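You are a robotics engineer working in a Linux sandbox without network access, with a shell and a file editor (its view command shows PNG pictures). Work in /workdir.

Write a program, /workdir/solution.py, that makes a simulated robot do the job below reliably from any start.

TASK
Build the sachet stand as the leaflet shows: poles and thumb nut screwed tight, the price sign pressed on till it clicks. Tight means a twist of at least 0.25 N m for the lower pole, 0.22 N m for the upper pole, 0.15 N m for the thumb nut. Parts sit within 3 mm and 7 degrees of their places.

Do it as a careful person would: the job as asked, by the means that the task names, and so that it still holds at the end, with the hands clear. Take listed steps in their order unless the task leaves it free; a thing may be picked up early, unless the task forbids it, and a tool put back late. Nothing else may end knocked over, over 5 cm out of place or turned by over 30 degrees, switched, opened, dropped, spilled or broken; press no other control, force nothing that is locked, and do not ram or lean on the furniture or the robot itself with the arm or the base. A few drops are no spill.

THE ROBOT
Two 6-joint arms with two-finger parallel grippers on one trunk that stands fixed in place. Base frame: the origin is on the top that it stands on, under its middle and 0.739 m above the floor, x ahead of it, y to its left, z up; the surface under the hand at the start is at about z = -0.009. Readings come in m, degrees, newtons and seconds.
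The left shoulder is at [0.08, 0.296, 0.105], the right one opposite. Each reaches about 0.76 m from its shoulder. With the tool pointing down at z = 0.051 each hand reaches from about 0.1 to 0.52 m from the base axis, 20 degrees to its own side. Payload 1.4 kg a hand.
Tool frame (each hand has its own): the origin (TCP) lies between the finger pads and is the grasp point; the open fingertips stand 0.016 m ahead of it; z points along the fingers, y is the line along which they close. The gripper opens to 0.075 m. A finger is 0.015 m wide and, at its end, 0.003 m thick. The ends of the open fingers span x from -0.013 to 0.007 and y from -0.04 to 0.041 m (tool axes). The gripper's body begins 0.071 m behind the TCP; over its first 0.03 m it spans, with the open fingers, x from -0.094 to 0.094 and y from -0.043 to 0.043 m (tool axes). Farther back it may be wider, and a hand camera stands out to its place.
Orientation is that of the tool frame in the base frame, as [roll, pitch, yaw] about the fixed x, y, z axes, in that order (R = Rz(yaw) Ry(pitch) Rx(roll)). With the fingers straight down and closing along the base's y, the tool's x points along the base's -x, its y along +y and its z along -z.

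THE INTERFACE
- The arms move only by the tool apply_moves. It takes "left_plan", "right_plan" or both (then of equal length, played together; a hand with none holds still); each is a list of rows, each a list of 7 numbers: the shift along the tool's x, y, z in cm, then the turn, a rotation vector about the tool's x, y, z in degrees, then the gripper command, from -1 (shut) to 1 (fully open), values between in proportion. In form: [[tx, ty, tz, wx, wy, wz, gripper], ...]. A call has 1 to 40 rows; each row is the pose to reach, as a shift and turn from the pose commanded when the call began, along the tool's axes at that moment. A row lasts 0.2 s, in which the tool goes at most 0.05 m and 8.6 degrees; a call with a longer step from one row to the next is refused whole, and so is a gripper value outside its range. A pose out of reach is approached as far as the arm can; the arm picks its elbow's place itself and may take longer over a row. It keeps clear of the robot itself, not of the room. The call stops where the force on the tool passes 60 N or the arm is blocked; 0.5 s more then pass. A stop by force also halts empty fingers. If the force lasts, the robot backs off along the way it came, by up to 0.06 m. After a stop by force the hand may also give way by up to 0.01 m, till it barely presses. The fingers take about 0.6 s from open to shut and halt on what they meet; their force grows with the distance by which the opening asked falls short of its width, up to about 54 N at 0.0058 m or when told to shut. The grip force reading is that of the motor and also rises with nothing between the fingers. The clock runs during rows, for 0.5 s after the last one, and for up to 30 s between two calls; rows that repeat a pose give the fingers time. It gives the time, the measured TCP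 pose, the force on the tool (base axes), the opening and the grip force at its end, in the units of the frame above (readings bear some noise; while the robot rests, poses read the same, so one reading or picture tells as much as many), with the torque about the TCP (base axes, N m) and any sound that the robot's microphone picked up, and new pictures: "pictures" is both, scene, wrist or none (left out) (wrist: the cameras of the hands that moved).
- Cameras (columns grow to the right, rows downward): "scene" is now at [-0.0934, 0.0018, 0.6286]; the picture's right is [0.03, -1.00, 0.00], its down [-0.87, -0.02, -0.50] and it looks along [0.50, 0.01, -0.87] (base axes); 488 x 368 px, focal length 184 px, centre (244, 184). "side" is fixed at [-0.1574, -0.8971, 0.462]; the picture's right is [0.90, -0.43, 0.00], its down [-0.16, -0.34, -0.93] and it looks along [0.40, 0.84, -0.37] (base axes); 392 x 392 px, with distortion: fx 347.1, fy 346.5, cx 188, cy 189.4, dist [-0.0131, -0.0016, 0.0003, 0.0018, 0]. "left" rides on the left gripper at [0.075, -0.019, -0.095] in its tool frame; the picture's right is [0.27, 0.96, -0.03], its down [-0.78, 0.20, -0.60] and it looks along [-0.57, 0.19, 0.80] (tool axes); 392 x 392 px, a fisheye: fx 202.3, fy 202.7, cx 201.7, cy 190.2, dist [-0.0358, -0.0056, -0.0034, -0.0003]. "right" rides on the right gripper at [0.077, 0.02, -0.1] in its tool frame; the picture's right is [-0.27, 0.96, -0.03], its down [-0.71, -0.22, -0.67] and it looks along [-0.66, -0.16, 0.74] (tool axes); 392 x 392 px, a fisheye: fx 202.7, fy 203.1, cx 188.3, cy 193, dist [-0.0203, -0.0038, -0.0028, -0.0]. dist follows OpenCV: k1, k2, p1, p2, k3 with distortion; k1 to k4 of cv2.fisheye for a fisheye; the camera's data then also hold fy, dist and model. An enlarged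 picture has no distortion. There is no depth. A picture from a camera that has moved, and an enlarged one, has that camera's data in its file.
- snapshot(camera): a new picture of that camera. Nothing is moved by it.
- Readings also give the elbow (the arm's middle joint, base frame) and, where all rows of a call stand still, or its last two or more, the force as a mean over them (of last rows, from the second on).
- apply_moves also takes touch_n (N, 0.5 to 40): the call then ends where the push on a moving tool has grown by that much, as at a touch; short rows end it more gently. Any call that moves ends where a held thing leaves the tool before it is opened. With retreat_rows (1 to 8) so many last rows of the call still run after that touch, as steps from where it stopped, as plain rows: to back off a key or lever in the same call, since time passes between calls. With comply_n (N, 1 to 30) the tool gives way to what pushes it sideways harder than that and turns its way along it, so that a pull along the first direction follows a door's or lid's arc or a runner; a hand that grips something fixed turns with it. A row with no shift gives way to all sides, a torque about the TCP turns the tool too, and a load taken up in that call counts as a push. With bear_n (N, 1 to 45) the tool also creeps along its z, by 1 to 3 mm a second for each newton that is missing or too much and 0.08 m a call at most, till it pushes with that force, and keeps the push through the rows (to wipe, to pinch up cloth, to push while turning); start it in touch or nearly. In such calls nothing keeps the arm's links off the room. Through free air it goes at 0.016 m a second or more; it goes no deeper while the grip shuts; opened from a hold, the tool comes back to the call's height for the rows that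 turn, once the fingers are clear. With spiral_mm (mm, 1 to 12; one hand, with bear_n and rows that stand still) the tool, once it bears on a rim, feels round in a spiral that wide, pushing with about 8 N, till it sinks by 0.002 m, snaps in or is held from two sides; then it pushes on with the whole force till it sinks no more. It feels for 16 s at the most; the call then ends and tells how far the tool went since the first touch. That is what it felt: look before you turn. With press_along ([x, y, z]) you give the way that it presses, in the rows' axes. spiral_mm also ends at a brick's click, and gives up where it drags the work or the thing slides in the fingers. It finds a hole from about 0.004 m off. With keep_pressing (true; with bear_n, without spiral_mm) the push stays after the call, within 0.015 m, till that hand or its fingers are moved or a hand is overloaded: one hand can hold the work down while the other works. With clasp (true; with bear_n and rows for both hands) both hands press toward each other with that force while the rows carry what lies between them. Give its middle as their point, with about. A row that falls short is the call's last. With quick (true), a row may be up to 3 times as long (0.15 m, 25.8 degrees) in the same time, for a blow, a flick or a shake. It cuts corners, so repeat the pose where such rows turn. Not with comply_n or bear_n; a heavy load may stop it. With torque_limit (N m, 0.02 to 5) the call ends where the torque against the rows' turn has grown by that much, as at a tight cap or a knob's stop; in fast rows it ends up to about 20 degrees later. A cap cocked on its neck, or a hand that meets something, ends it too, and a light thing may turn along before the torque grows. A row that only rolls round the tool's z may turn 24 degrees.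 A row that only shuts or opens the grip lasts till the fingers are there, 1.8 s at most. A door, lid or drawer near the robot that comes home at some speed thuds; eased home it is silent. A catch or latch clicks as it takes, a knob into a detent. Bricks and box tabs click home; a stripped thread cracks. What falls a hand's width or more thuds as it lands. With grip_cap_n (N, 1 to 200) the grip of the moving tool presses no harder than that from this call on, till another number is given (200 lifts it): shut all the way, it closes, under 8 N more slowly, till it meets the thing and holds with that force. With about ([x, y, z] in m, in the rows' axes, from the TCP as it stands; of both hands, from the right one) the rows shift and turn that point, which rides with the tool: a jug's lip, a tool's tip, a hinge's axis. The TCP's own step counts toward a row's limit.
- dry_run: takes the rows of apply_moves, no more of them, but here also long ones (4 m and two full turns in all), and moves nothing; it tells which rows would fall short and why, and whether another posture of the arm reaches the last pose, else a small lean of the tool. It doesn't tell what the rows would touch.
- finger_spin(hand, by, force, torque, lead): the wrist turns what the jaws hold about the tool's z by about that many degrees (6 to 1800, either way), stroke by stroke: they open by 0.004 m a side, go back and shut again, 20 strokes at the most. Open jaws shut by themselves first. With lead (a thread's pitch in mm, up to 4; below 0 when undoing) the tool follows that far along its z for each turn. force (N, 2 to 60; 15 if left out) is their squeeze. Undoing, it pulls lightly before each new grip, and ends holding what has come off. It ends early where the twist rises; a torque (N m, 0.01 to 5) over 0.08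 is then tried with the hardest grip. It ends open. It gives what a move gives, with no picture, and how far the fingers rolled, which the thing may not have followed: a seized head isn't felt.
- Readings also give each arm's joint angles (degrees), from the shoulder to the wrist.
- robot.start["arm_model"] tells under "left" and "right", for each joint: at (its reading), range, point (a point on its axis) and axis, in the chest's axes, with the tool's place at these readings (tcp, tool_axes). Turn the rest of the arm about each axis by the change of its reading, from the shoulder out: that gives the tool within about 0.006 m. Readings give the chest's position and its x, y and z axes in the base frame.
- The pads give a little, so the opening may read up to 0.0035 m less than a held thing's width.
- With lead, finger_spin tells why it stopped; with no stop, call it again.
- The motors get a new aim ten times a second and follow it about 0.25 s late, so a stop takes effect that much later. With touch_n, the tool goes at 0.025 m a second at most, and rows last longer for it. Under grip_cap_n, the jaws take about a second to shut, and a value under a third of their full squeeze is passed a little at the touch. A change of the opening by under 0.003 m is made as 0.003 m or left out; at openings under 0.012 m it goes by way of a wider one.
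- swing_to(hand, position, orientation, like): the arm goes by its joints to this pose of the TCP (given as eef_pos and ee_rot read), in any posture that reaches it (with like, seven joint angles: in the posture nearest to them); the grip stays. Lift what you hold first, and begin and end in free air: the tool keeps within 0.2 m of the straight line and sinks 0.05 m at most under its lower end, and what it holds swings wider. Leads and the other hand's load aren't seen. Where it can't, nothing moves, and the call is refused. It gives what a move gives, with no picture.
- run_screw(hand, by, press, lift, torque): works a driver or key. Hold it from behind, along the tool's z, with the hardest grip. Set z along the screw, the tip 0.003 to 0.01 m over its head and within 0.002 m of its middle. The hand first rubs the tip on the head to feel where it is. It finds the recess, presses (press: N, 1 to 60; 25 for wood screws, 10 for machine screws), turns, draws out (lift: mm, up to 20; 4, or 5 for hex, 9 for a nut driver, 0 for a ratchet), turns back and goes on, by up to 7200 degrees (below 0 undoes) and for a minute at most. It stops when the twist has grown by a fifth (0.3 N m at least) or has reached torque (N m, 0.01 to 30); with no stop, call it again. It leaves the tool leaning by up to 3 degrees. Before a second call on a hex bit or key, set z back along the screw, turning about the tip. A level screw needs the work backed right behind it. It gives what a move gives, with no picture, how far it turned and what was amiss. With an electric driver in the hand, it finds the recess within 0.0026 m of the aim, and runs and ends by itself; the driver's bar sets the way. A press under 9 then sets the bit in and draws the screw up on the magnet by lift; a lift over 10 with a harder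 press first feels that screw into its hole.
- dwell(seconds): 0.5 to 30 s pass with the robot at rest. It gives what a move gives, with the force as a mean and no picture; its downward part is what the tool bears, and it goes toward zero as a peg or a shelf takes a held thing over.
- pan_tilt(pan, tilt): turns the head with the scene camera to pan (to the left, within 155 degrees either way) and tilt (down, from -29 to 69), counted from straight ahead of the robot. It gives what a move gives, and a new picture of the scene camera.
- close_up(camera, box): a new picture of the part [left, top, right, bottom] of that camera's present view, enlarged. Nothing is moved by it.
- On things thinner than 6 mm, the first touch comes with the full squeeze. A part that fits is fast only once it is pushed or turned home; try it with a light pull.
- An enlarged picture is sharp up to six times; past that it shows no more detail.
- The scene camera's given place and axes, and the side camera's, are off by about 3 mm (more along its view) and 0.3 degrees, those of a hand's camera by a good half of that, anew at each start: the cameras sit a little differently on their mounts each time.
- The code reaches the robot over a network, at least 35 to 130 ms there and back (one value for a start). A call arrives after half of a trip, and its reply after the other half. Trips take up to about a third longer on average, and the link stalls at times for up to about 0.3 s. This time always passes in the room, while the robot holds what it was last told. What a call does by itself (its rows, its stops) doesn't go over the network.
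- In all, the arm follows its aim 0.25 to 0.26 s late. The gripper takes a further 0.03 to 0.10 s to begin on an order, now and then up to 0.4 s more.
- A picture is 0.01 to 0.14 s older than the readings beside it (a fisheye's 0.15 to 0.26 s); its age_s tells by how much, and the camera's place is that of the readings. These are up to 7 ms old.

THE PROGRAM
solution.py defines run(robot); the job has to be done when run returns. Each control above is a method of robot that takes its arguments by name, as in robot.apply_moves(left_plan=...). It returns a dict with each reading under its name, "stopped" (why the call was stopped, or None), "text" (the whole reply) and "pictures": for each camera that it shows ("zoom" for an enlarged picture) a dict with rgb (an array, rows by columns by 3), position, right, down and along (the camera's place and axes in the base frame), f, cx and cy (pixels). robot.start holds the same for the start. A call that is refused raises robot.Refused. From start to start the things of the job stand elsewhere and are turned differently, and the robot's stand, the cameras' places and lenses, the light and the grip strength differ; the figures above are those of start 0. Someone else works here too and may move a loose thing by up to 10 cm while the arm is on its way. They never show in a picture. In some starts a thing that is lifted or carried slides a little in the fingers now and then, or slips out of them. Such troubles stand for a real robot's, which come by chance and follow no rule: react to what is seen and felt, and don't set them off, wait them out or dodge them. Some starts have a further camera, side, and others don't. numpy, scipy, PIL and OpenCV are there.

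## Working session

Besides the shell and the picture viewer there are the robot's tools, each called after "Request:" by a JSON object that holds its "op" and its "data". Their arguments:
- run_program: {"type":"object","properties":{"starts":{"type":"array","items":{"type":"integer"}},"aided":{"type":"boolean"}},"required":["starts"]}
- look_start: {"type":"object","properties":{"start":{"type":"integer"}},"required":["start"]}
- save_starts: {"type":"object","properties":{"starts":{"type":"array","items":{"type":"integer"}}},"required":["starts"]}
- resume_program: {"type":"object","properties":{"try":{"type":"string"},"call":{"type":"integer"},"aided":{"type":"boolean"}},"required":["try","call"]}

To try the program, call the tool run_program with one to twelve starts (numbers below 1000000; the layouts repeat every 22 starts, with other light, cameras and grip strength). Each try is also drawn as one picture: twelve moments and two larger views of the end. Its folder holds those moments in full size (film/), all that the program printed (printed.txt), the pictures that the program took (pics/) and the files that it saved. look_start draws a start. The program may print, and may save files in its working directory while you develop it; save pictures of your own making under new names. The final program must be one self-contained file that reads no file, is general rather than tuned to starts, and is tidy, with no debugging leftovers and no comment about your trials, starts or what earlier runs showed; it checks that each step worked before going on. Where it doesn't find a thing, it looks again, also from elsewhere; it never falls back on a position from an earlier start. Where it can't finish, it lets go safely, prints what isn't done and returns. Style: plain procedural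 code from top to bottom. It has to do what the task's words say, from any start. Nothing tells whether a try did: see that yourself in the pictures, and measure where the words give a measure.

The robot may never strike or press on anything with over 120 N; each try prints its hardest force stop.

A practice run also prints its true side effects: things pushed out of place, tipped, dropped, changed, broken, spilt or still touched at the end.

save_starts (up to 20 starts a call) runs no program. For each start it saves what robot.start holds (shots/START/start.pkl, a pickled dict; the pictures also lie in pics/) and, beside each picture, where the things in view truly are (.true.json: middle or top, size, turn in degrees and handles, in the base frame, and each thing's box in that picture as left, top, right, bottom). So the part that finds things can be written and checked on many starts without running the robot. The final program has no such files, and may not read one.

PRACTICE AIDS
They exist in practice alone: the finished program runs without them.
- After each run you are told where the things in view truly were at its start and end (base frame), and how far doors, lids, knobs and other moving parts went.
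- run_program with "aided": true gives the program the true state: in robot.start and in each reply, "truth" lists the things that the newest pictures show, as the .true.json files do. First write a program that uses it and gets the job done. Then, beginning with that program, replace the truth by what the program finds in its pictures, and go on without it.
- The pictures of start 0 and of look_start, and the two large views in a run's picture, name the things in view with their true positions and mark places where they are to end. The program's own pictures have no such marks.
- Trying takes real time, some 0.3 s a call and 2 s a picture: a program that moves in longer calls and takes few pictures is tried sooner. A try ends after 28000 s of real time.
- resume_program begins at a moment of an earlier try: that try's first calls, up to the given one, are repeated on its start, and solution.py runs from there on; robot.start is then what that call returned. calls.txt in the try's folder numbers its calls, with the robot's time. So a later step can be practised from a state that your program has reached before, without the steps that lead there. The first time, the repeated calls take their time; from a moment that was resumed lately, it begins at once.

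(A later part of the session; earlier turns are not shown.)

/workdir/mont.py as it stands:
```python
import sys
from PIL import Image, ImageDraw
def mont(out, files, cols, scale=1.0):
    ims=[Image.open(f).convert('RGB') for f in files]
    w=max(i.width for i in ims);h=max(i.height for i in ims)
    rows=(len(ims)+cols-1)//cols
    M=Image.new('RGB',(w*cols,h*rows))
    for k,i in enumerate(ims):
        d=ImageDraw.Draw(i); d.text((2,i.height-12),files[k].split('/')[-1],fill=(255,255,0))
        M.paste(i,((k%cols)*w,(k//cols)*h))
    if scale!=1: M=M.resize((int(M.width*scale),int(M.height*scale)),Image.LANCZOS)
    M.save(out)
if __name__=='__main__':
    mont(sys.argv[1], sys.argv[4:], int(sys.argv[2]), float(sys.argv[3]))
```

View /workdir/tmp/m.png

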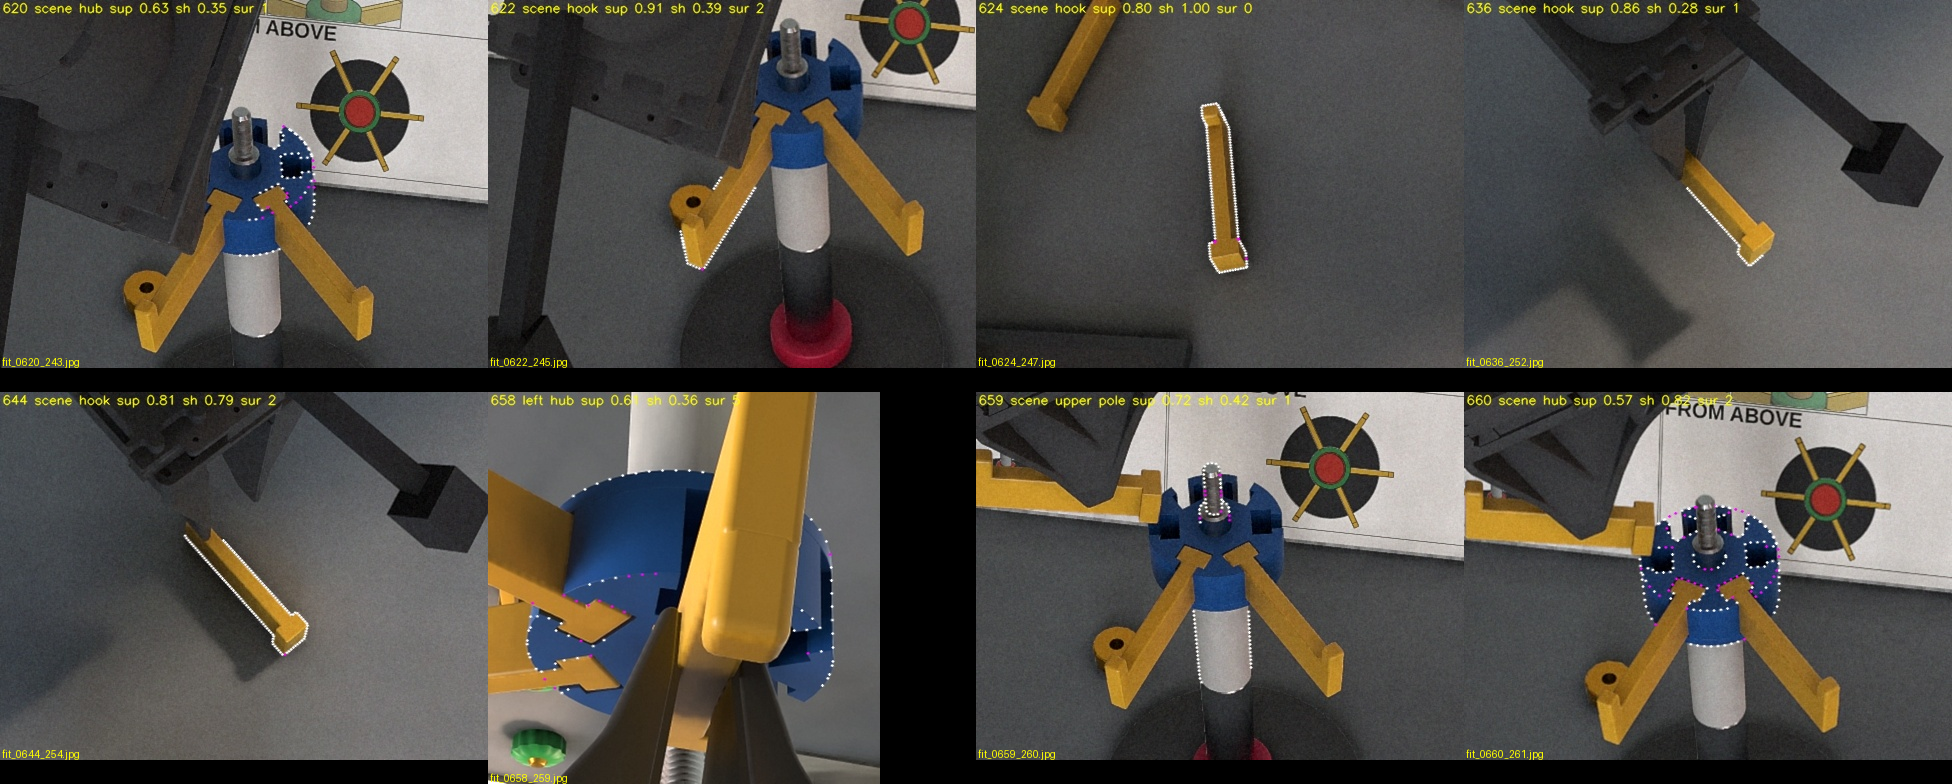

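```bash
cd /workdir && ./dv 044_start195 696 722 'apply|HOOK|STEP|PLAN|hub' 170; python mont.py tmp/m.png 4 1 runs/044_start195/fit_0{696,706,707,709,710,719,722,724}_*.jpg; ls runs/044_start195 | grep -E 'fit_07(0|1|2)' | tr '\n' ' '
```

```text
[696] fit scene hub sup .62 sh .76 sur 5 mm [-.8 .1 .5] deg [-.7 -.7 .2]
[696] HOOK wiggled [-.31 -.17 -4.67 -6.3 -6.56 -.39]
[697] mv l 25} t 1182.9 [.3573,.1015,.2095] F [.4,-.6,1.6] M [.01,.0,.04] w .006 51.7
[697] HOOK level [.5 .68 -9.17 .26 -.78 -.42]
[698] mv l 13} t 1186.1 [.3562,.1011,.2024] F [2.1,-.1,.9] M [.02,.01,.0] w .006 52.2
[698] HOOK deeper [-.47 1.28 -16.52 .06 -.2 -.32]
[700] mv l 20} t 1190.8 [.3078,.0689,.2078] F [-1.1,2.2,-2.3] M [-.03,-.03,-.03] w .006 51.9
[701] mv l 2} t 1191.7 [.3079,.0693,.2079] F [.4,-.7,1.1] M [.02,.02,-.01] w .006 51.5
[702] mv l 2} t 1192.9 [.3077,.0696,.208] F [-.1,.1,.5] M [.0,.0,-.02] w .012 .0
[703] mv l 2} t 1194.0 [.3081,.0699,.2081] F [.1,-.9,.6] M [.02,.03,.03] w .0251 .1
[704] mv l 8} t 1196.2 [.2881,.0781,.2436] F [-.1,.9,-1.1] M [-.04,-.01,-.04] w .0251 .1
[706] fit left hub sup .62 sh .55 sur 9 mm [.2 -.2 .8] deg [-1.3 .7 -1.8]
[707] fit scene hub sup .70 sh .40 sur 1 mm [0. .2 .2] deg [-0. .2 -0.]
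[709] STEP 3 True
[709] PLAN hook left -.81 False
[712] mv l 23} t 1202.4 [.3231,-.2167,.0727] F [-1.3,3.7,-1.9] M [-.06,.02,.03] w .0251 .0
[714] mv l 6} t 1204.3 [.3235,-.2191,.0486] F [.1,.2,1.5] M [.04,-.01,.01] w .0251 .1
[716] mv l 6} t 1206.2 [.3238,-.2185,.0285] F [-.4,.7,.5] M [.03,-.04,.0] w .0251 .0
[717] mv l 2} t 1207.3 [.3242,-.2185,.0286] F [.2,-.2,.4] M [.03,-.02,.03] w .006 52.3
[718] mv l 8} t 1209.5 [.3236,-.2178,.0616] F [.3,1.1,-2.0] M [-.06,.01,.04] w .006 51.6
[720] mv l 23} t 1214.9 [.3441,.0939,.2446] F [2.3,-1.3,1.1] M [.04,.03,.04] w .006 52.3
[722] fit left hub sup .64 sh .56 sur 1 mm [.4 .1 .1] deg [-.3 .1 .1]
fit_0705_289.jpg fit_0706_290.jpg fit_0707_291.jpg fit_0708_292.jpg fit_0709_293.jpg fit_0710_294.jpg fit_0711_295.jpg fit_0713_296.jpg fit_0715_297.jpg fit_0719_298.jpg fit_0721_299.jpg fit_0722_300.jpg fit_0723_301.jpg fit_0724_302.jpg fit_0725_303.jpg fit_0727_304.jpg fit_0728_305.jpg fit_0729_306.jpg 
```

View /workdir/tmp/m.png

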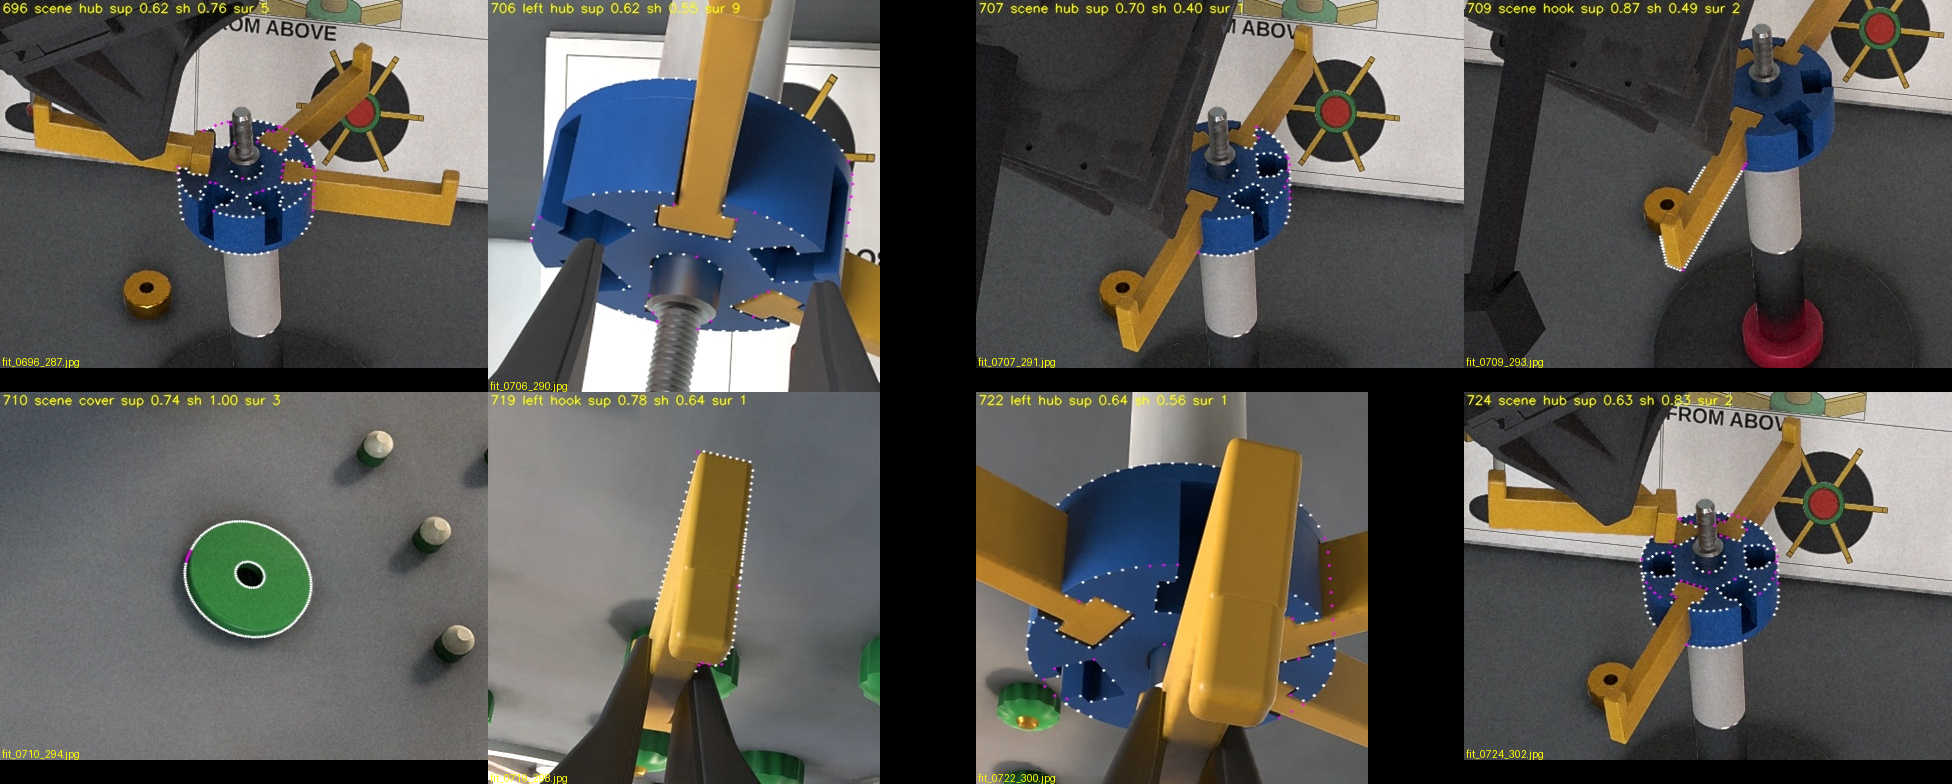

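```bash
cd /workdir && ./dv 044_start195 664 697 '.' 170; python mont.py tmp/m.png 4 1 runs/044_start195/fit_0{666,673,674,678,680,685,691,695}_*.jpg
```

```text
[664] fit left hub sup .63 sh .47 sur 3 mm [.9 -.5 -.5] deg [.4 .2 .1]
[665] fit scene upper pole sup .69 sh .43 sur 0 mm [.2 -.1 -.7] deg [.2 -4.7 -8.]
[666] fit scene hub sup .59 sh .79 sur 0 mm [-0. -.1 .1] deg [-.1 .1 .2]
[667] fit scene hook sup .85 sh .41 sur 3 mm [.2 .1 .3] deg [.2 -.4 .5]
[668] mv l 5} t 1140.7 [.346,.0946,.229] F [1.6,.1,1.7] M [.04,.04,.0] w .006 51.5
[669] fit left hook sup .76 sh .63 sur 1 mm [-.1 -1.4 2.1] deg [.7 -.1 -.3]
[670] mv l 6} t 1142.6 [.3467,.0952,.2241] F [1.9,-1.4,2.6] M [-.02,.06,-.03] w .006 52.1
[670] HOOK down [-.85 -1.75 .29 -6.43 -7.57 -.34]
[671] mv l 40} t 1151.2 [.3492,.093,.2238] F [-1.4,.6,-1.4] M [-.01,-.01,.02] w .006 52.3
[672] fit left hook sup .78 sh .63 sur 0 mm [.2 -.5 -0.] deg [.4 .2 -0.]
[673] fit left hub sup .70 sh .38 sur 15 mm [.3 -1.1 .8] deg [-.1 -7.8 1.3]
[674] fit scene hub sup .63 sh .74 sur 9 mm [.3 .4 .4] deg [-1.1 .4 1.4]
[674] HOOK wiggled [-3.17 -.97 1.2 -8.2 -7.96 7.92]
[675] mv l 6} t 1153.3 [.3531,.0941,.2259] F [-3.4,1.2,-2.6] M [-.01,-.04,-.01] w .006 52.3
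[676] fit left hook sup .77 sh .62 sur 1 mm [-.2 -.8 2.] deg [.1 -.2 -.4]
[677] fit scene hook sup .72 sh .46 sur 3 mm [-.4 .2 .3] deg [.3 -.9 .8]
[678] fit left hub sup .78 sh .41 sur 1 mm [0. -.1 -.2] deg [.2 -.6 -.2]
[679] fit scene upper pole sup .71 sh .41 sur 0 mm [.2 .2 .7] deg [-.2 -3.3 -5.7]
[680] fit scene hub sup .61 sh .73 sur 2 mm [.1 .3 .4] deg [-.6 -.2 .2]
[681] mv l 6} t 1155.7 [.3528,.0952,.2229] F [2.3,-.9,3.3] M [.04,.05,-.01] w .006 52.3
[681] HOOK down [-2.99 2.43 1.05 -6.17 -7.75 -.9]
[682] mv l 40} t 1164.3 [.3561,.0961,.2221] F [-2.6,.7,-.9] M [-.07,.02,.03] w .006 52.6
[683] fit left hook sup .77 sh .62 sur 0 mm [-.1 .1 .3] deg [-.3 -0. -0.]
[684] fit left hub sup .71 sh .37 sur 3 mm [-1. -.5 -.3] deg [.1 -.5 .2]
[685] fit scene hub sup .61 sh .73 sur 0 mm [-0. .1 -.2] deg [-.1 0. .1]
[685] HOOK wiggled [-2.6 -1.9 .41 -6.8 -7.27 -.17]
[686] mv l 5} t 1166.2 [.355,.0978,.2261] F [-2.5,.3,-1.8] M [-.02,.03,.03] w .006 51.9
[687] fit left hook sup .77 sh .62 sur 1 mm [-.2 -.2 1.4] deg [-.2 -.2 -.4]
[688] fit scene hook sup .72 sh .46 sur 6 mm [-1.3 -.5 -.6] deg [.4 -.9 .4]
[689] fit left hub sup .73 sh .39 sur 2 mm [-.5 .9 -.3] deg [.5 -.7 -.2]
[690] fit scene upper pole sup .71 sh .40 sur 1 mm [-.4 0. .6] deg [-.3 4.5 7.5]
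[691] fit scene hub sup .63 sh .78 sur 1 mm [-.3 -.3 1.3] deg [-.4 .1 .1]
[692] mv l 5} t 1168.4 [.3554,.0973,.2166] F [.2,.9,2.2] M [.0,.04,-.01] w .006 52.5
[692] HOOK down [.29 -.06 -4.79 -5.68 -8.39 -.46]
[693] mv l 40} t 1177.0 [.355,.0964,.2181] F [-1.7,2.7,-1.0] M [.03,-.03,-.04] w .006 51.6
[694] fit left hook sup .76 sh .62 sur 2 mm [-.3 -.3 2.6] deg [-.6 -.3 -.4]
[695] fit left hub sup .72 sh .28 sur 9 mm [-.7 1. -.1] deg [1.3 -.3 0.]
[696] fit scene hub sup .62 sh .76 sur 5 mm [-.8 .1 .5] deg [-.7 -.7 .2]
[696] HOOK wiggled [-.31 -.17 -4.67 -6.3 -6.56 -.39]
[697] mv l 25} t 1182.9 [.3573,.1015,.2095] F [.4,-.6,1.6] M [.01,.0,.04] w .006 51.7
[697] HOOK level [.5 .68 -9.17 .26 -.78 -.42]
```

View /workdir/tmp/m.png

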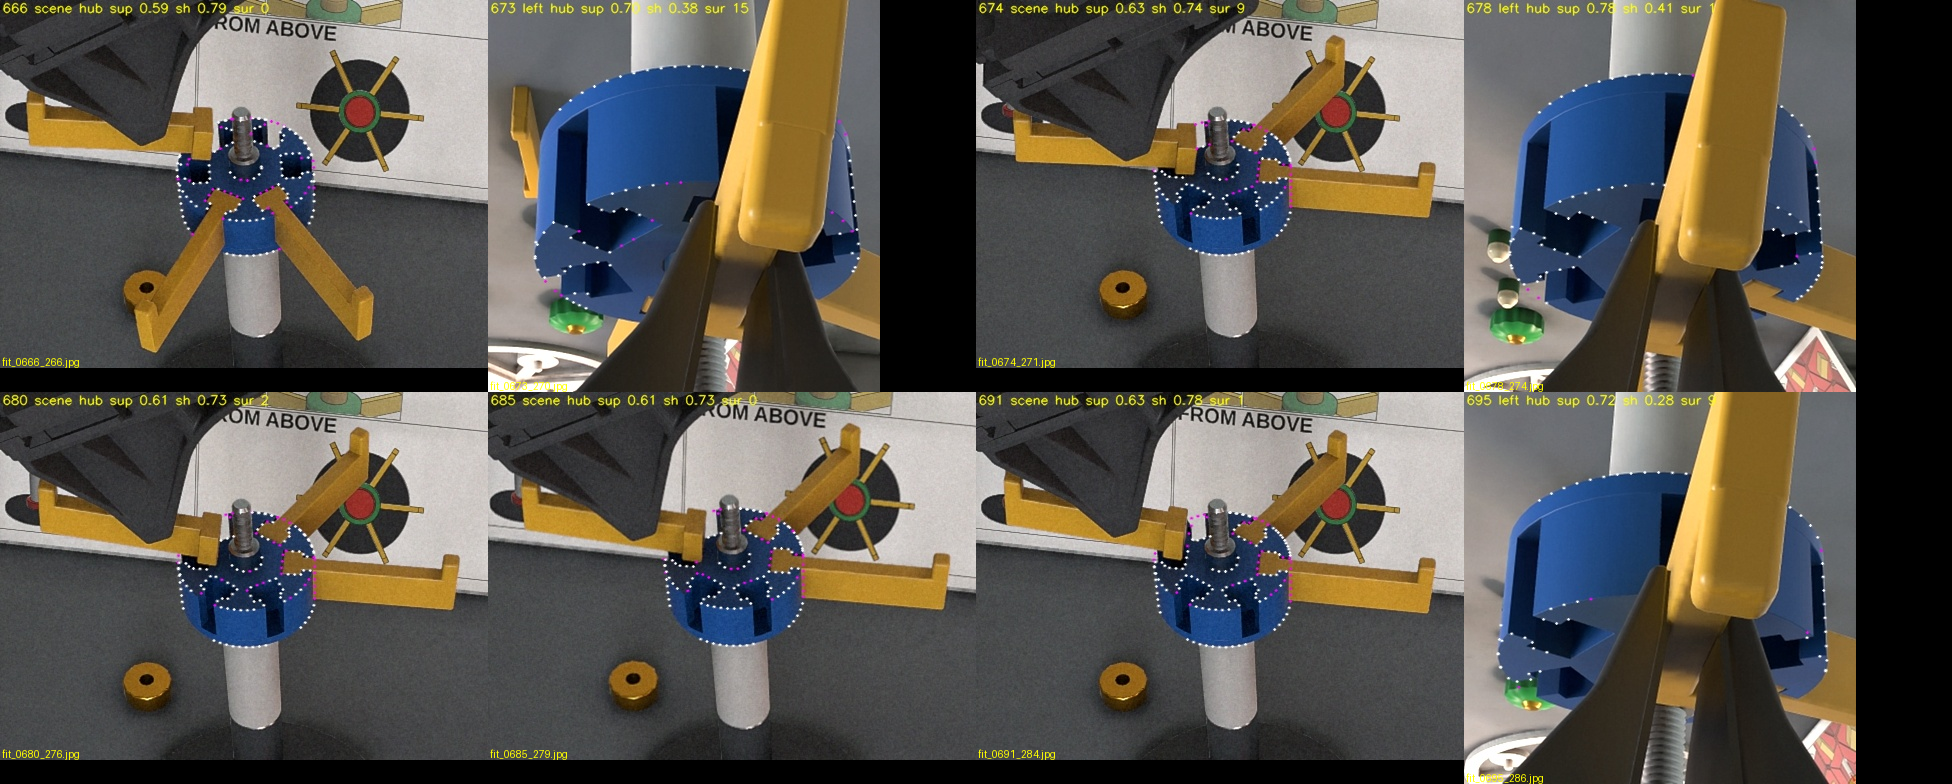

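```bash
cd /workdir && grep -n -A9 -E '^def (reset|loosen|slack|attach|relation|lose|tilt_of|quarters|tipped|resting)\b' src/c_estimate.py src/g_find.py | cut -d- -f3- | cut -d: -f3- | grep -v '^$' | head -90; ./dv 044_start156 1205 1322 'PLAN|SEARCH|STEP|EDGE|PRESS|TRUTH|HEIGHT|stopped|sign' 150 | head -70
```

```text
def relation(frame, viewer):
    """The pose of a frame as another sees it, and the nudge of that pose per unit of the state."""
    (T, J), (V, K) = locate(frame), locate(viewer)
    J -= K
].T, T[:3, 3]).T
3].T @ J[:3], V[:3, :3].T @ J[3:]]
    H = relation(frame, viewer)[1]
def slack(frame, sigmas):
    """Covariance of a move by these sigmas; what a hand holds turns about the fingertips."""
    root = np.diag(sigmas)
] = np.cross(root[3:, 3:], frame.pose[:3, 3]).T
    return root @ root.T
def loosen(frame, sigmas):
    W.P[frame.slot, frame.slot] += slack(frame, sigmas)
def reset(frame, parent, pose, sigmas):
    frame.parent, frame.pose = parent, pose
    loosen(frame, sigmas)
def attach(frame, parent, sigmas):
    """From now on the frame rides on this parent; it may have moved by the sigmas in the change."""
    frame.pose, H = relation(frame, parent)
    F = np.eye(len(W.x))
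    F[frame.slot] = H
    frame.parent, W.P = parent, F @ W.P @ F.T
    loosen(frame, sigmas)
def resting(part, rotation):
    """The pose in which a part, so turned, lies on the plane z = 0 with its middle over the origin."""
    corners = carry(scaled(rotation), np.vstack([body.corners for body in part.kind.bodies]))
, 2].min()) @ rotation
def tipped(part, angle):
    """The rest of a part that has tipped over by this angle."""
    return resting(part, turn("y", abs(angle) / 40) @ turn("x", angle) if part.name == "hook" else turn("y", angle))
def tilt_of(part, pose):
    """By how many degrees a part in this pose has tipped over; a hook does so to one side or the other."""
    return heading(pose[2, [2, 1]]) if part.name == "hook" else np.degrees(np.arccos(pose[2, 2].clip(-1, 1)))
def quarters(angle):
    return 90 * round(angle / 90)
    """The points at a height over the table that these pixels show."""
    eye = relation(view.camera, W.table)[0]
3].T
, 2:]
def lose(part):
    """The part is no longer where it was thought to be."""
    attach(part, W.table, spread(0, 0))
    part.found, part.lost, part.play = False, True, LYING
    return False
    """The part has turned out not to lie where it was seen."""
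    part.refuted.append(place_of(part, relation(part, W.table)[0]))
[1205] fit left sign sup .68 sh 1.00 sur 1 mm [.3 -0. -.1] deg [-0. .4 -.7]
[1209] fit left sign sup .62 sh .76 sur 2 mm [.2 -.3 -0.] deg [-1.1 .8 -.2]
[1210] mv l 30} t 2002.8 [.1892,.031,.0717] F [.5,.6,.8] M [.05,-.02,-.04] w .0 37.2 heard: thud stopped in row 27 (left hand): the held thing left th
[1213] SEARCH sign
[1224] fit scene sign sup .66 sh 1.00 sur 6 mm [2.6 1.8 -1.1] deg [-.1 4.1 7.3]
[1224] MARK sign .66 [.15 -.1 .02] False .66
[1224] fit scene sign sup .26 sh 1.00 sur 4 mm [0. -.2 .2] deg [0. .1 0.]
[1224] MARK sign .29 [.14 -.09 0.] False .26
[1224] fit scene sign sup .24 sh 1.00 sur 4 mm [.1 -.1 .1] deg [0. -1.3 -2.3]
[1224] fit scene sign sup .37 sh 1.00 sur 7 mm [-3.2 2.2 -2.9] deg [.4 6.3 11.8]
[1224] MARK sign .37 [.13 -.1 .02] False .37
[1224] fit scene sign sup .37 sh 1.00 sur 5 mm [2.2 -.9 .5] deg [-0. -6. -10.5]
[1224] MARK sign .37 [.13 -.1 .02] False .37
[1224] fit scene sign sup .66 sh 1.00 sur 17 mm [-5.8 -5. 1.2] deg [.1 -10.9 -17.9]
[1224] MARK sign .66 [.15 -.1 .02] False .66
[1224] fit scene sign sup .28 sh 1.00 sur 1 mm [.4 .8 -.5] deg [0. 1.2 2.2]
[1224] MARK sign .28 [.5 -.46 .02] False .28
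[1224] fit scene sign sup .67 sh 1.00 sur 32 mm [-6.8 -1.2 -.9] deg [.3 18.6 33.2]
[1224] MARK sign .67 [.12 -.08 .02] False .67
[1224] fit scene sign sup .24 sh 1.00 sur 5 mm [.9 -3. 1.6] deg [-0. -6.2 -11.]
[1224] MARK sign .24 [.49 -.46 .02] False .24
[1224] fit scene sign sup .20 sh 1.00 sur 1 mm [.8 -.8 1.4] deg [.3 6.2 11.1]
[1224] MARK sign .23 [.5 -.45 -0.] False .2
[1224] fit scene sign sup .20 sh 1.00 sur 1 mm [0. .2 -.1] deg [0. .5 1.]
[1224] fit scene sign sup .18 sh 1.00 sur 1 mm [2.2 -1.4 2.7] deg [.2 -2. -4.4]
[1224] MARK sign .18 [.48 -.46 .02] False .18
[1224] fit scene sign sup .26 sh 1.00 sur 14 mm [1. 2.6 -2.4] deg [.2 -1.6 -3.3]
[1224] MARK sign .26 [.51 -.45 .02] False .26
[1224] fit scene sign sup .18 sh 1.00 sur 1 mm [3.1 -2. 3.] deg [.1 -.4 -1.7]
[1224] MARK sign .18 [.46 -.44 .02] False .18
[1224] fit scene sign sup .68 sh 1.00 sur 4 mm [-.1 -.1 0.] deg [-.1 .1 .4]
[1224] OPTION sign .67 [.12 -.08 .02] -38 [-1. 0. 0.] False True
[1226] fit right sign sup .54 sh 1.00 sur 7 mm [3. -.9 -2.] deg [.7 -8.1 4.6]
[1226] MARK sign .54 [.15 -.1 .02] False .54
[1226] fit right sign sup .25 sh 1.00 sur 7 mm [1.7 .7 -1.9] deg [-.4 .2 -0.]
[1226] MARK sign .25 [.13 -.11 .02] False .25
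[1226] fit right sign sup .13 sh 1.00 sur 1 mm [-.5 -.7 -1.4] deg [-.1 3.8 -2.2]
[1226] MARK sign .16 [.14 -.09 0.] False .13
[1226] fit right sign sup .12 sh 1.00 sur 1 mm [-0. .1 -.2] deg [-0. 1.3 -.7]
[1226] fit right sign sup .54 sh 1.00 sur 14 mm [-5.1 1.5 1.6] deg [-.1 17.4 -10.8]
[1226] MARK sign .54 [.15 -.1 .02] False .54
[1226] fit right sign sup .18 sh 1.00 sur 34 mm [11. 3.9 2.6] deg [0. -22.4 13.3]
[1226] MARK sign .18 [.13 -.11 .02] False .18
[1226] fit right sign sup .23 sh 1.00 sur 25 mm [-1.6 -5.4 -7.8] deg [-1.1 23.2 -13.6]
[1226] MARK sign .23 [.13 -.11 .02] False .23
[1226] fit right sign sup .54 sh 1.00 sur 5 mm [-0. .3 -.2] deg [.4 -0. -.3]
[1226] OPTION sign .54 [.15 -.1 .02] 140 [-1. 0. 0.] False True
[1226] PLAN sign right -.26 [.17 -.02 0. .91]
[1232] fit scene sign sup .61 sh .78 sur 1 mm [-0. -.6 -.3] deg [.3 .1 -.4]
[1234] fit right sign sup .51 sh 1.00 sur 10 mm [.4 -1. -2.1] deg [.5 .1 -.5]
[1236] fit right sign sup .48 sh 1.00 sur 4 mm [.2 -.1 -.2] deg [.5 -.5 -.5]
[1240] fit right sign sup .59 sh .69 sur 1 mm [-.5 -.3 -.8] deg [1. -.3 -.2]
[1242] fit right sign sup .56 sh .68 sur 0 mm [0. -.1 .1] deg [-.4 .1 .1]
[1249] SEARCH sign
[1259] fit scene sign sup .72 sh 1.00 sur 6 mm [0. -.7 1.3] deg [-.3 -8.9 -15.2]
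[1259] MARK sign .75 [.17 -.03 0.] False .72
[1259] fit scene sign sup .73 sh 1.00 sur 1 mm [0. .1 -.1] deg [-0. -.2 -.6]
[1259] fit scene sign sup .41 sh 1.00 sur 2 mm [2.2 -.2 1.] deg [-.3 -2.2 -3.3]
[1259] MARK sign .41 [.15 -.03 .02] False .41
[1259] fit scene sign sup .30 sh 1.00 sur 3 mm [-.2 -.8 .5] deg [-0. -.1 -.2]
[1259] MARK sign .3 [.18 -.04 .02] False .3
[1259] fit scene sign sup .42 sh 1.00 sur 17 mm [-8.4 1.1 -2.3] deg [-.1 11.5 21.]
[1259] MARK sign .42 [.15 -.03 .02] False .42
[1259] fit scene sign sup .41 sh 1.00 sur 13 mm [-4.7 -1.9 2.] deg [-.3 -12.5 -21.4]
[1259] MARK sign .41 [.18 -.03 .02] False .41
[1259] fit scene sign sup .33 sh 1.00 sur 12 mm [-5.6 -.6 1.2] deg [-.2 -6.2 -10.1]
[1259] MARK sign .33 [.17 -.04 .02] False .33
[1259] fit scene sign sup .28 sh 1.00 sur 1 mm [2. .2 2.1] deg [-.3 1.6 2.2]
[1259] MARK sign .28 [.5 -.46 .02] False .28
[1259] fit scene sign sup .24 sh 1.00 sur 7 mm [2.7 -3.8 4.1] deg [-.3 -6.9 -12.9]
```

```bash
cd /workdir && grep -n '^def ' src/g_find.py | tr '\n' ' '; sed -n '/^def weigh/,/^def lose/p' src/g_find.py | head -5; ./dv 044_start156 1259 1372 'PLAN|OPTION|STEP|EDGE|PRESS|TRUTH|HEIGHT|stopped' 130 | head -24; python mont.py tmp/m.png 4 1 $(for n in 1205 1232 1234 1236 1240 1242; do ls runs/044_start156/fit_${n}_*.jpg | head -1; done) $(ls runs/044_start156/fit_12[67]?_*.jpg | tail -14 | head -6)
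```

```text
13:def panorama(): 27:def from_above(view): 34:def straight_edge(plan, facing, xs, ys, before=np.zeros((0, 3))): 49:def map_room(view): 66:def hidden(camera, points, pose=None): 76:def map_clutter(view): 91:def resting(part, rotation): 97:def tipped(part, angle): 102:def tilt_of(part, pose): 107:def quarters(angle): 111:def on_plane(view, pixels, height): 118:def guesses(view, part, spots): 143:def place_of(part, pose): 147:def is_open(view, part, places): 157:def lose(part): 164:def refute(part): 170:def times_refuted(pose, name): 175:def shows_marks(fit): 179:def lodged(view, part, pose, overlap=3 * MM): 190:def is_coloured(view, fit): 195:def merit(fit): 199:def runs_on(view, pose): 205:def refined(view, part, pose): 235:def with_stud(view, foot, score, pose): 244:def sightings(view, part, spots): 257:def missing(): 261:def adopt(view, part, option): 272:def scan(view, spots, lenience=0.0): 291:def peek(spots, interest, axis=(0, 0, 0)): 308:def stud_length(view, pose): 318:def turn_round(view, part): 325:def confirm_pole(view, part): 339:def confirm_stud(camera, part): 354:def examine(part): 371:def table_spots(): 378:def search(part, rounds=9): 403:def survey(): [1259] OPTION sign .75 [.17 -.03 .03] -162 [-0. 0. -1.] False True
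[1261] OPTION sign .74 [.17 -.03 0.] 12 [0. 0. 1.] False True
[1261] PLAN sign left -.75 False
[1289] EDGE sign 232.7 0 [1.7 -.8 234.6 -1. .6 57.5] 232.89850398013024
[1291] EDGE sign 232.7 1 [3.9 -3.5 233.7 -1.3 1.2 57.6] 232.00397354104467
[1299] EDGE sign 232.7 2 [-.5 .3 234.6 -1.3 1. 57.6] 232.86985209873743
[1301] EDGE sign 232.7 3 [.2 0. 234.1 -1.1 .9 57.4] 232.36551117784964
[1308] EDGE sign 232.7 4 [-1.9 1.2 234.6 -1. .8 57.6] 232.89096623642345
[1310] EDGE sign 232.7 5 [-1.4 2.1 233.4 -.6 .8 57.5] 231.70720482707196
[1317] EDGE sign 232.7 6 [1.9 -.9 234.8 -1. .9 57.7] 233.11180837097277
[1319] EDGE sign 232.7 7 [-1.3 -1.4 233.7 -.6 .6 57.3] 231.96608614011868
[1320] STEP sign False
[1340] EDGE sign 232.7 0 [1.2 -1.8 234.3 -.7 .9 59.4] 232.61504748731187
[1342] EDGE sign 232.7 1 [1.4 .7 233.4 -.5 .5 59.3] 231.6551691345761
[1349] EDGE sign 232.7 2 [-.2 1.2 234.2 -.6 .7 59.5] 232.468500949162
[1351] EDGE sign 232.7 3 [1.6 -1.3 234.3 -.8 .7 59.3] 232.57996900437666
[1358] EDGE sign 232.7 4 [.1 -.9 234.3 -1. .8 59.2] 232.5489010595689
[1360] EDGE sign 232.7 5 [1.4 -.7 233.6 -1.1 .7 59.2] 231.84028201797818
[1367] EDGE sign 232.7 6 [-2.1 .1 234. -.8 .8 59.1] 232.28918052967978
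[1369] EDGE sign 232.7 7 [.7 .3 234.1 -1. .7 59.2] 232.38826194217026
[1370] STEP sign False
```

View /workdir/tmp/m.png

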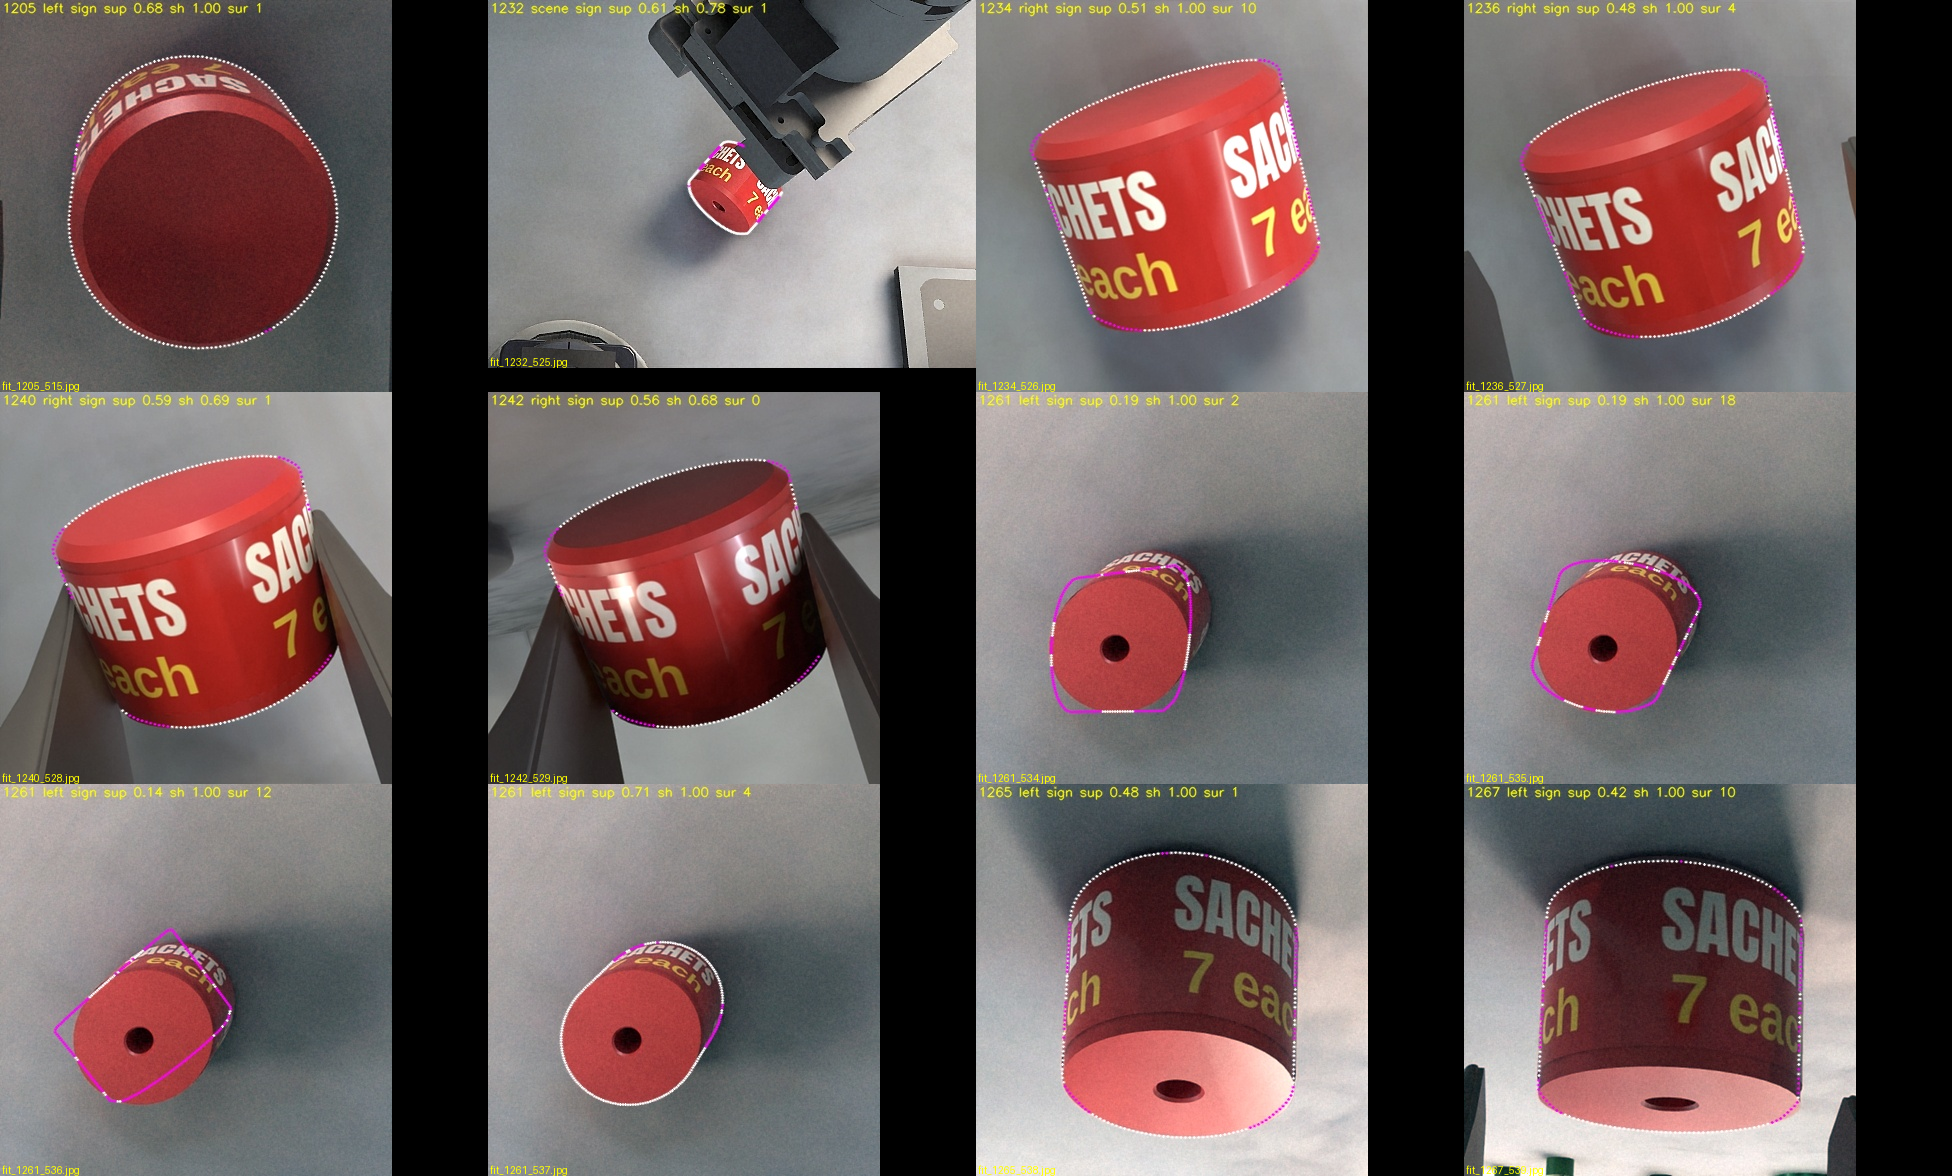

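```bash
cd /workdir && sed -n '66,75p;143,156p;175,178p;195,198p;205,290p;354,370p' src/g_find.py; ./dv 044_start156 1261 1261 . 130
```

```text
def hidden(camera, points, pose=None):
    """Whether the robot or a known thing stands between the camera, here or at a pose, and each of these points of the table."""
    eye = inverse(where(camera) if pose is None else pose)
    rays, depth = carry(eye @ where(W.table), points), np.ones(len(points))
    for T, solids, _ in blockers(camera, None) + [(where(W.table) @ T, [body], False) for T, body, *_ in W.scenery + MAST[:1]]:
        for body in solids:
            depth = np.minimum(depth, entry_depth(body.planes @ inverse(eye @ T), rays))
    return depth < 1


def place_of(part, pose):
    return carry(scaled(pose), part.kind.middle[None])[0]


def is_open(view, part, places):
    """Whether the camera sees each place in front of the room and apart from the known parts of this one's colour."""
    taken = [(relation(other, W.table)[0], body, size()) for other in W.parts for body in other.kind.bodies
             if other.found and hue_of(other.kind.colour) == hue_of(part.kind.colour)]
    rays = relation(view.camera, W.table)[0][:3, 3] - places
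    points = places + np.arange(-0.02, 0.24, 0.005)[:, None, None] * rays / rays[:, 2:]
    to_room = distance_to([(T, body, 1) for T, body in W.scenery], points[8:])
    return (distance_to(taken, points).min(0) > 5 * MM) & (to_room.min(0) > 2 * MM)


def shows_marks(fit):
    return fit is not None and fit.edges.mark.any() and fit.weight[fit.edges.mark].mean() > 0.25


def merit(fit):
    return fit.support * fit.share ** 0.3 if fit and fit.share > 0.45 else 0


def refined(view, part, pose):
    """A guess fitted to the picture. A part that has got lost and now touches another may lean on it."""
    eye, pose = relation(view.camera, W.table)[0], lodged(view, part, pose)[0]
    reset(part, W.table, pose, FRESH)
    fit = match(view, part, spread((2, 2, 0), (0, 0, 15)), 10) if part.name == "hub" else match(view, part, LYING, 2)
    if not merit(fit) or part.kind.colour not in HUES and is_coloured(view, fit):
        return Record(name=part.name, score=0, pose=pose, awry=False)
    spin = turn("z", heading((eye @ fit.pose @ inverse(pose))[:, 0]))
    pose, room = lodged(view, part, shift(*place_of(part, eye @ fit.pose)) @ spin @ shift(*-place_of(part, pose)) @ pose)
    awry = part.lost and room < 1.5 * MM
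    if part.lost and room < 0.012:
        reset(part, W.table, pose, FRESH)
        aslant = match(view, part, 1.5 * AWRY, 40)
        if merit(aslant) > merit(fit) + 0.05:
            tilted, room = lodged(view, part, eye @ aslant.pose, 8 * MM)
            if room < 4 * MM:
                fit, pose, awry = aslant, tilted, True
    score, upright = merit(fit) + 0.03 * pose[2, 2] + 0.05 * (part.name == "upper pole") - 0.05 * awry, pose[2, 2] > 0.7
    dbg('MARK', part.name, round(score, 2), pose[:3, 3], fit.edges.mark.any() and round(fit.weight[fit.edges.mark].mean(), 2), round(fit.weight[~fit.edges.mark].mean(), 2))
    if upright and part.name == "sign":
        pose = pose @ tipped(part, 180 * shows_marks(match(view, Record(**dict(vars(part), pose=pose, kind=SIGN_BASE)), LYING)))
    elif upright and part.name == "hub" and not shows_marks(fit):
        score, pose = fit.weight[~fit.edges.mark].mean() - 0.25, pose @ tipped(part, 180)
    elif upright and part.name == "collar" and not shows_marks(fit):
        score -= 0.3
    elif part.name == "lower pole":
        score -= runs_on(view, fit.pose)
    return Record(name=part.name, score=score, pose=pose, awry=awry)


def with_stud(view, foot, score, pose):
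    """A guess at the foot's plate, checked against its stud as long as that is bare."""
    pose = pose @ turn("z", heading(foot.pose[:, 0]))
    if not any(part.parent is foot for part in W.parts):
        reset(foot, W.table, pose, LYING)
        score = (score + merit(match(view, foot, LYING))) / 2
    return Record(name=foot.name, score=score, pose=pose, awry=False)


def sightings(view, part, spots):
    """The best of the guesses that differ from each other, each with its score and its pose on the table."""
    tried, ranked = [], sorted(guesses(view, part, spots), key=lambda guess: -guess[0])
    places = np.array([place_of(part, pose) for _, pose in ranked])
    for score, pose in itertools.compress(ranked, is_open(view, part, places) if ranked else ()):
        alike = [other for other in tried if norm(place_of(part, other) - place_of(part, pose)) < 0.02]
        if score > 0.2 and len(alike) < 6 and all(norm(gap(other, pose)[3:]) > 20 * DEG for other in alike):
            tried.append(pose)
            yield with_stud(view, part, score, pose) if part.name == "foot" else refined(view, part, pose)
            if len(tried) == (48 if part.name == "hook" else 12):
                return


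def missing():
    return [part for part in W.parts if not part.found and part.parent is W.table]


def adopt(view, part, option):
    """Take a sighting for the part, if the picture bears it out. Only a plain one counts as sure without a closer look."""
    reset(part, W.table, option.pose, AWRY if option.awry else FRESH)
    part.awry, part.play = option.awry, AWRY if option.awry else LYING
    part.found = any(other.parent is part for other in W.parts) or judge(view, part) is not False
    part.sure = option.pose[2, 2] > 0.99 and (part.kind.colour not in HUES or view.camera is W.scene and not part.lost)
    if part.found:
        W.clutter = [(T, body) for T, body in W.clutter if norm((T[:3, 3] - place_of(part, part.pose))[:2]) > body.half[0]]
    return part.found


def scan(view, spots, lenience=0.0):
    """Look for all missing parts at the spots. Returns which of them the picture shows, and the doubtful sightings."""
    pixels, doubtful = pixels_of(view, carry(relation(W.table, view.camera)[0], spots)), []
    for colours in HUES, ("white", "steel"), ("steel",):
        shown = ((pixels > 0) & (pixels < view.rgb.shape[1::-1])).all(1) & ~hidden(view.camera, spots + [0, 0, 0.02])
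        sought = {part.name: part for part in missing() if part.kind.colour in colours}
        options = [option for part in sought.values() for option in sightings(view, part, spots[shown])]
        for option in options:
            afield = max(0, W.border - option.pose[1, 3], 0.02 - option.pose[0, 3])
            option.score -= 0.08 * times_refuted(option.pose, option.name) + 1.5 * afield
        for option in sorted(options, key=lambda option: -option.score):
            part = next((part for part in missing() if part.name == option.name), None)
            if part and is_open(view, part, place_of(part, option.pose)[None])[0]:
                if option.score < SURE.get(part.kind.colour, 0.6) - lenience or not adopt(view, part, option):
                    doubtful.append((option.score, place_of(part, option.pose)))
                dbg('OPTION', part.name, round(option.score, 2), option.pose[:3, 3], round(heading(option.pose[:, 0])), option.pose[2, :3], option.awry, part.found)
    return shown, doubtful


def examine(part):
    """Make sure from near by how a part lies: on which of its faces, and a pole which way round. False if it isn't there."""
    before = Record(pose=part.pose, awry=part.awry)
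    spot = place_of(part, part.pose) * [1, 1, 0]
    view = peek(spot + ring(part.kind.radius + 0.01, 0.01, 8)[1:], np.ones(8), part.pose[:3, 2] * part.name.endswith("pole"))
    if view and part.name.endswith("pole"):
        if not confirm_pole(view, part):
            return refute(part)
    elif view:
        part.found = False
        scan(view, spot[None], 0.1)
        if not part.found:
            reset(part, W.table, before.pose, FRESH)
    part.found = part.sure = True
    return True


[1261] fit left sign sup .71 sh 1.00 sur 6 mm [-.8 .8 -1.2] deg [-6.3 7.1 -7.9]
[1261] MARK sign .74 [.17 -.03 0.] False .71
[1261] fit left sign sup .63 sh 1.00 sur 4 mm [-.4 .2 -.8] deg [.6 -.8 .2]
[1261] fit left sign sup .20 sh 1.00 sur 3 mm [-2. .8 -.2] deg [-2.1 2.8 -2.9]
[1261] MARK sign .2 [.15 -.03 .02] False .2
[1261] fit left sign sup .20 sh 1.00 sur 2 mm [.8 1.3 -.1] deg [-3.7 3.9 -4.1]
[1261] MARK sign .2 [.18 -.03 .02] False .2
[1261] fit left sign sup .19 sh 1.00 sur 2 mm [-.1 1.5 .8] deg [.6 -.6 .7]
[1261] MARK sign .19 [.18 -.04 .02] False .19
[1261] fit left sign sup .19 sh 1.00 sur 18 mm [6.3 .6 -4.6] deg [13.9 -14.1 14.7]
[1261] MARK sign .19 [.15 -.03 .02] False .19
[1261] fit left sign sup .14 sh 1.00 sur 12 mm [-1.3 -.2 -3.4] deg [-.6 1.1 -1.5]
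[1261] MARK sign .14 [.16 -.04 .02] False .14
[1261] fit left sign sup .71 sh 1.00 sur 4 mm [-.5 .2 -.9] deg [.9 -1.1 .4]
[1261] OPTION sign .74 [.17 -.03 0.] 12 [0. 0. 1.] False True
[1261] PLAN sign left -.75 False
```

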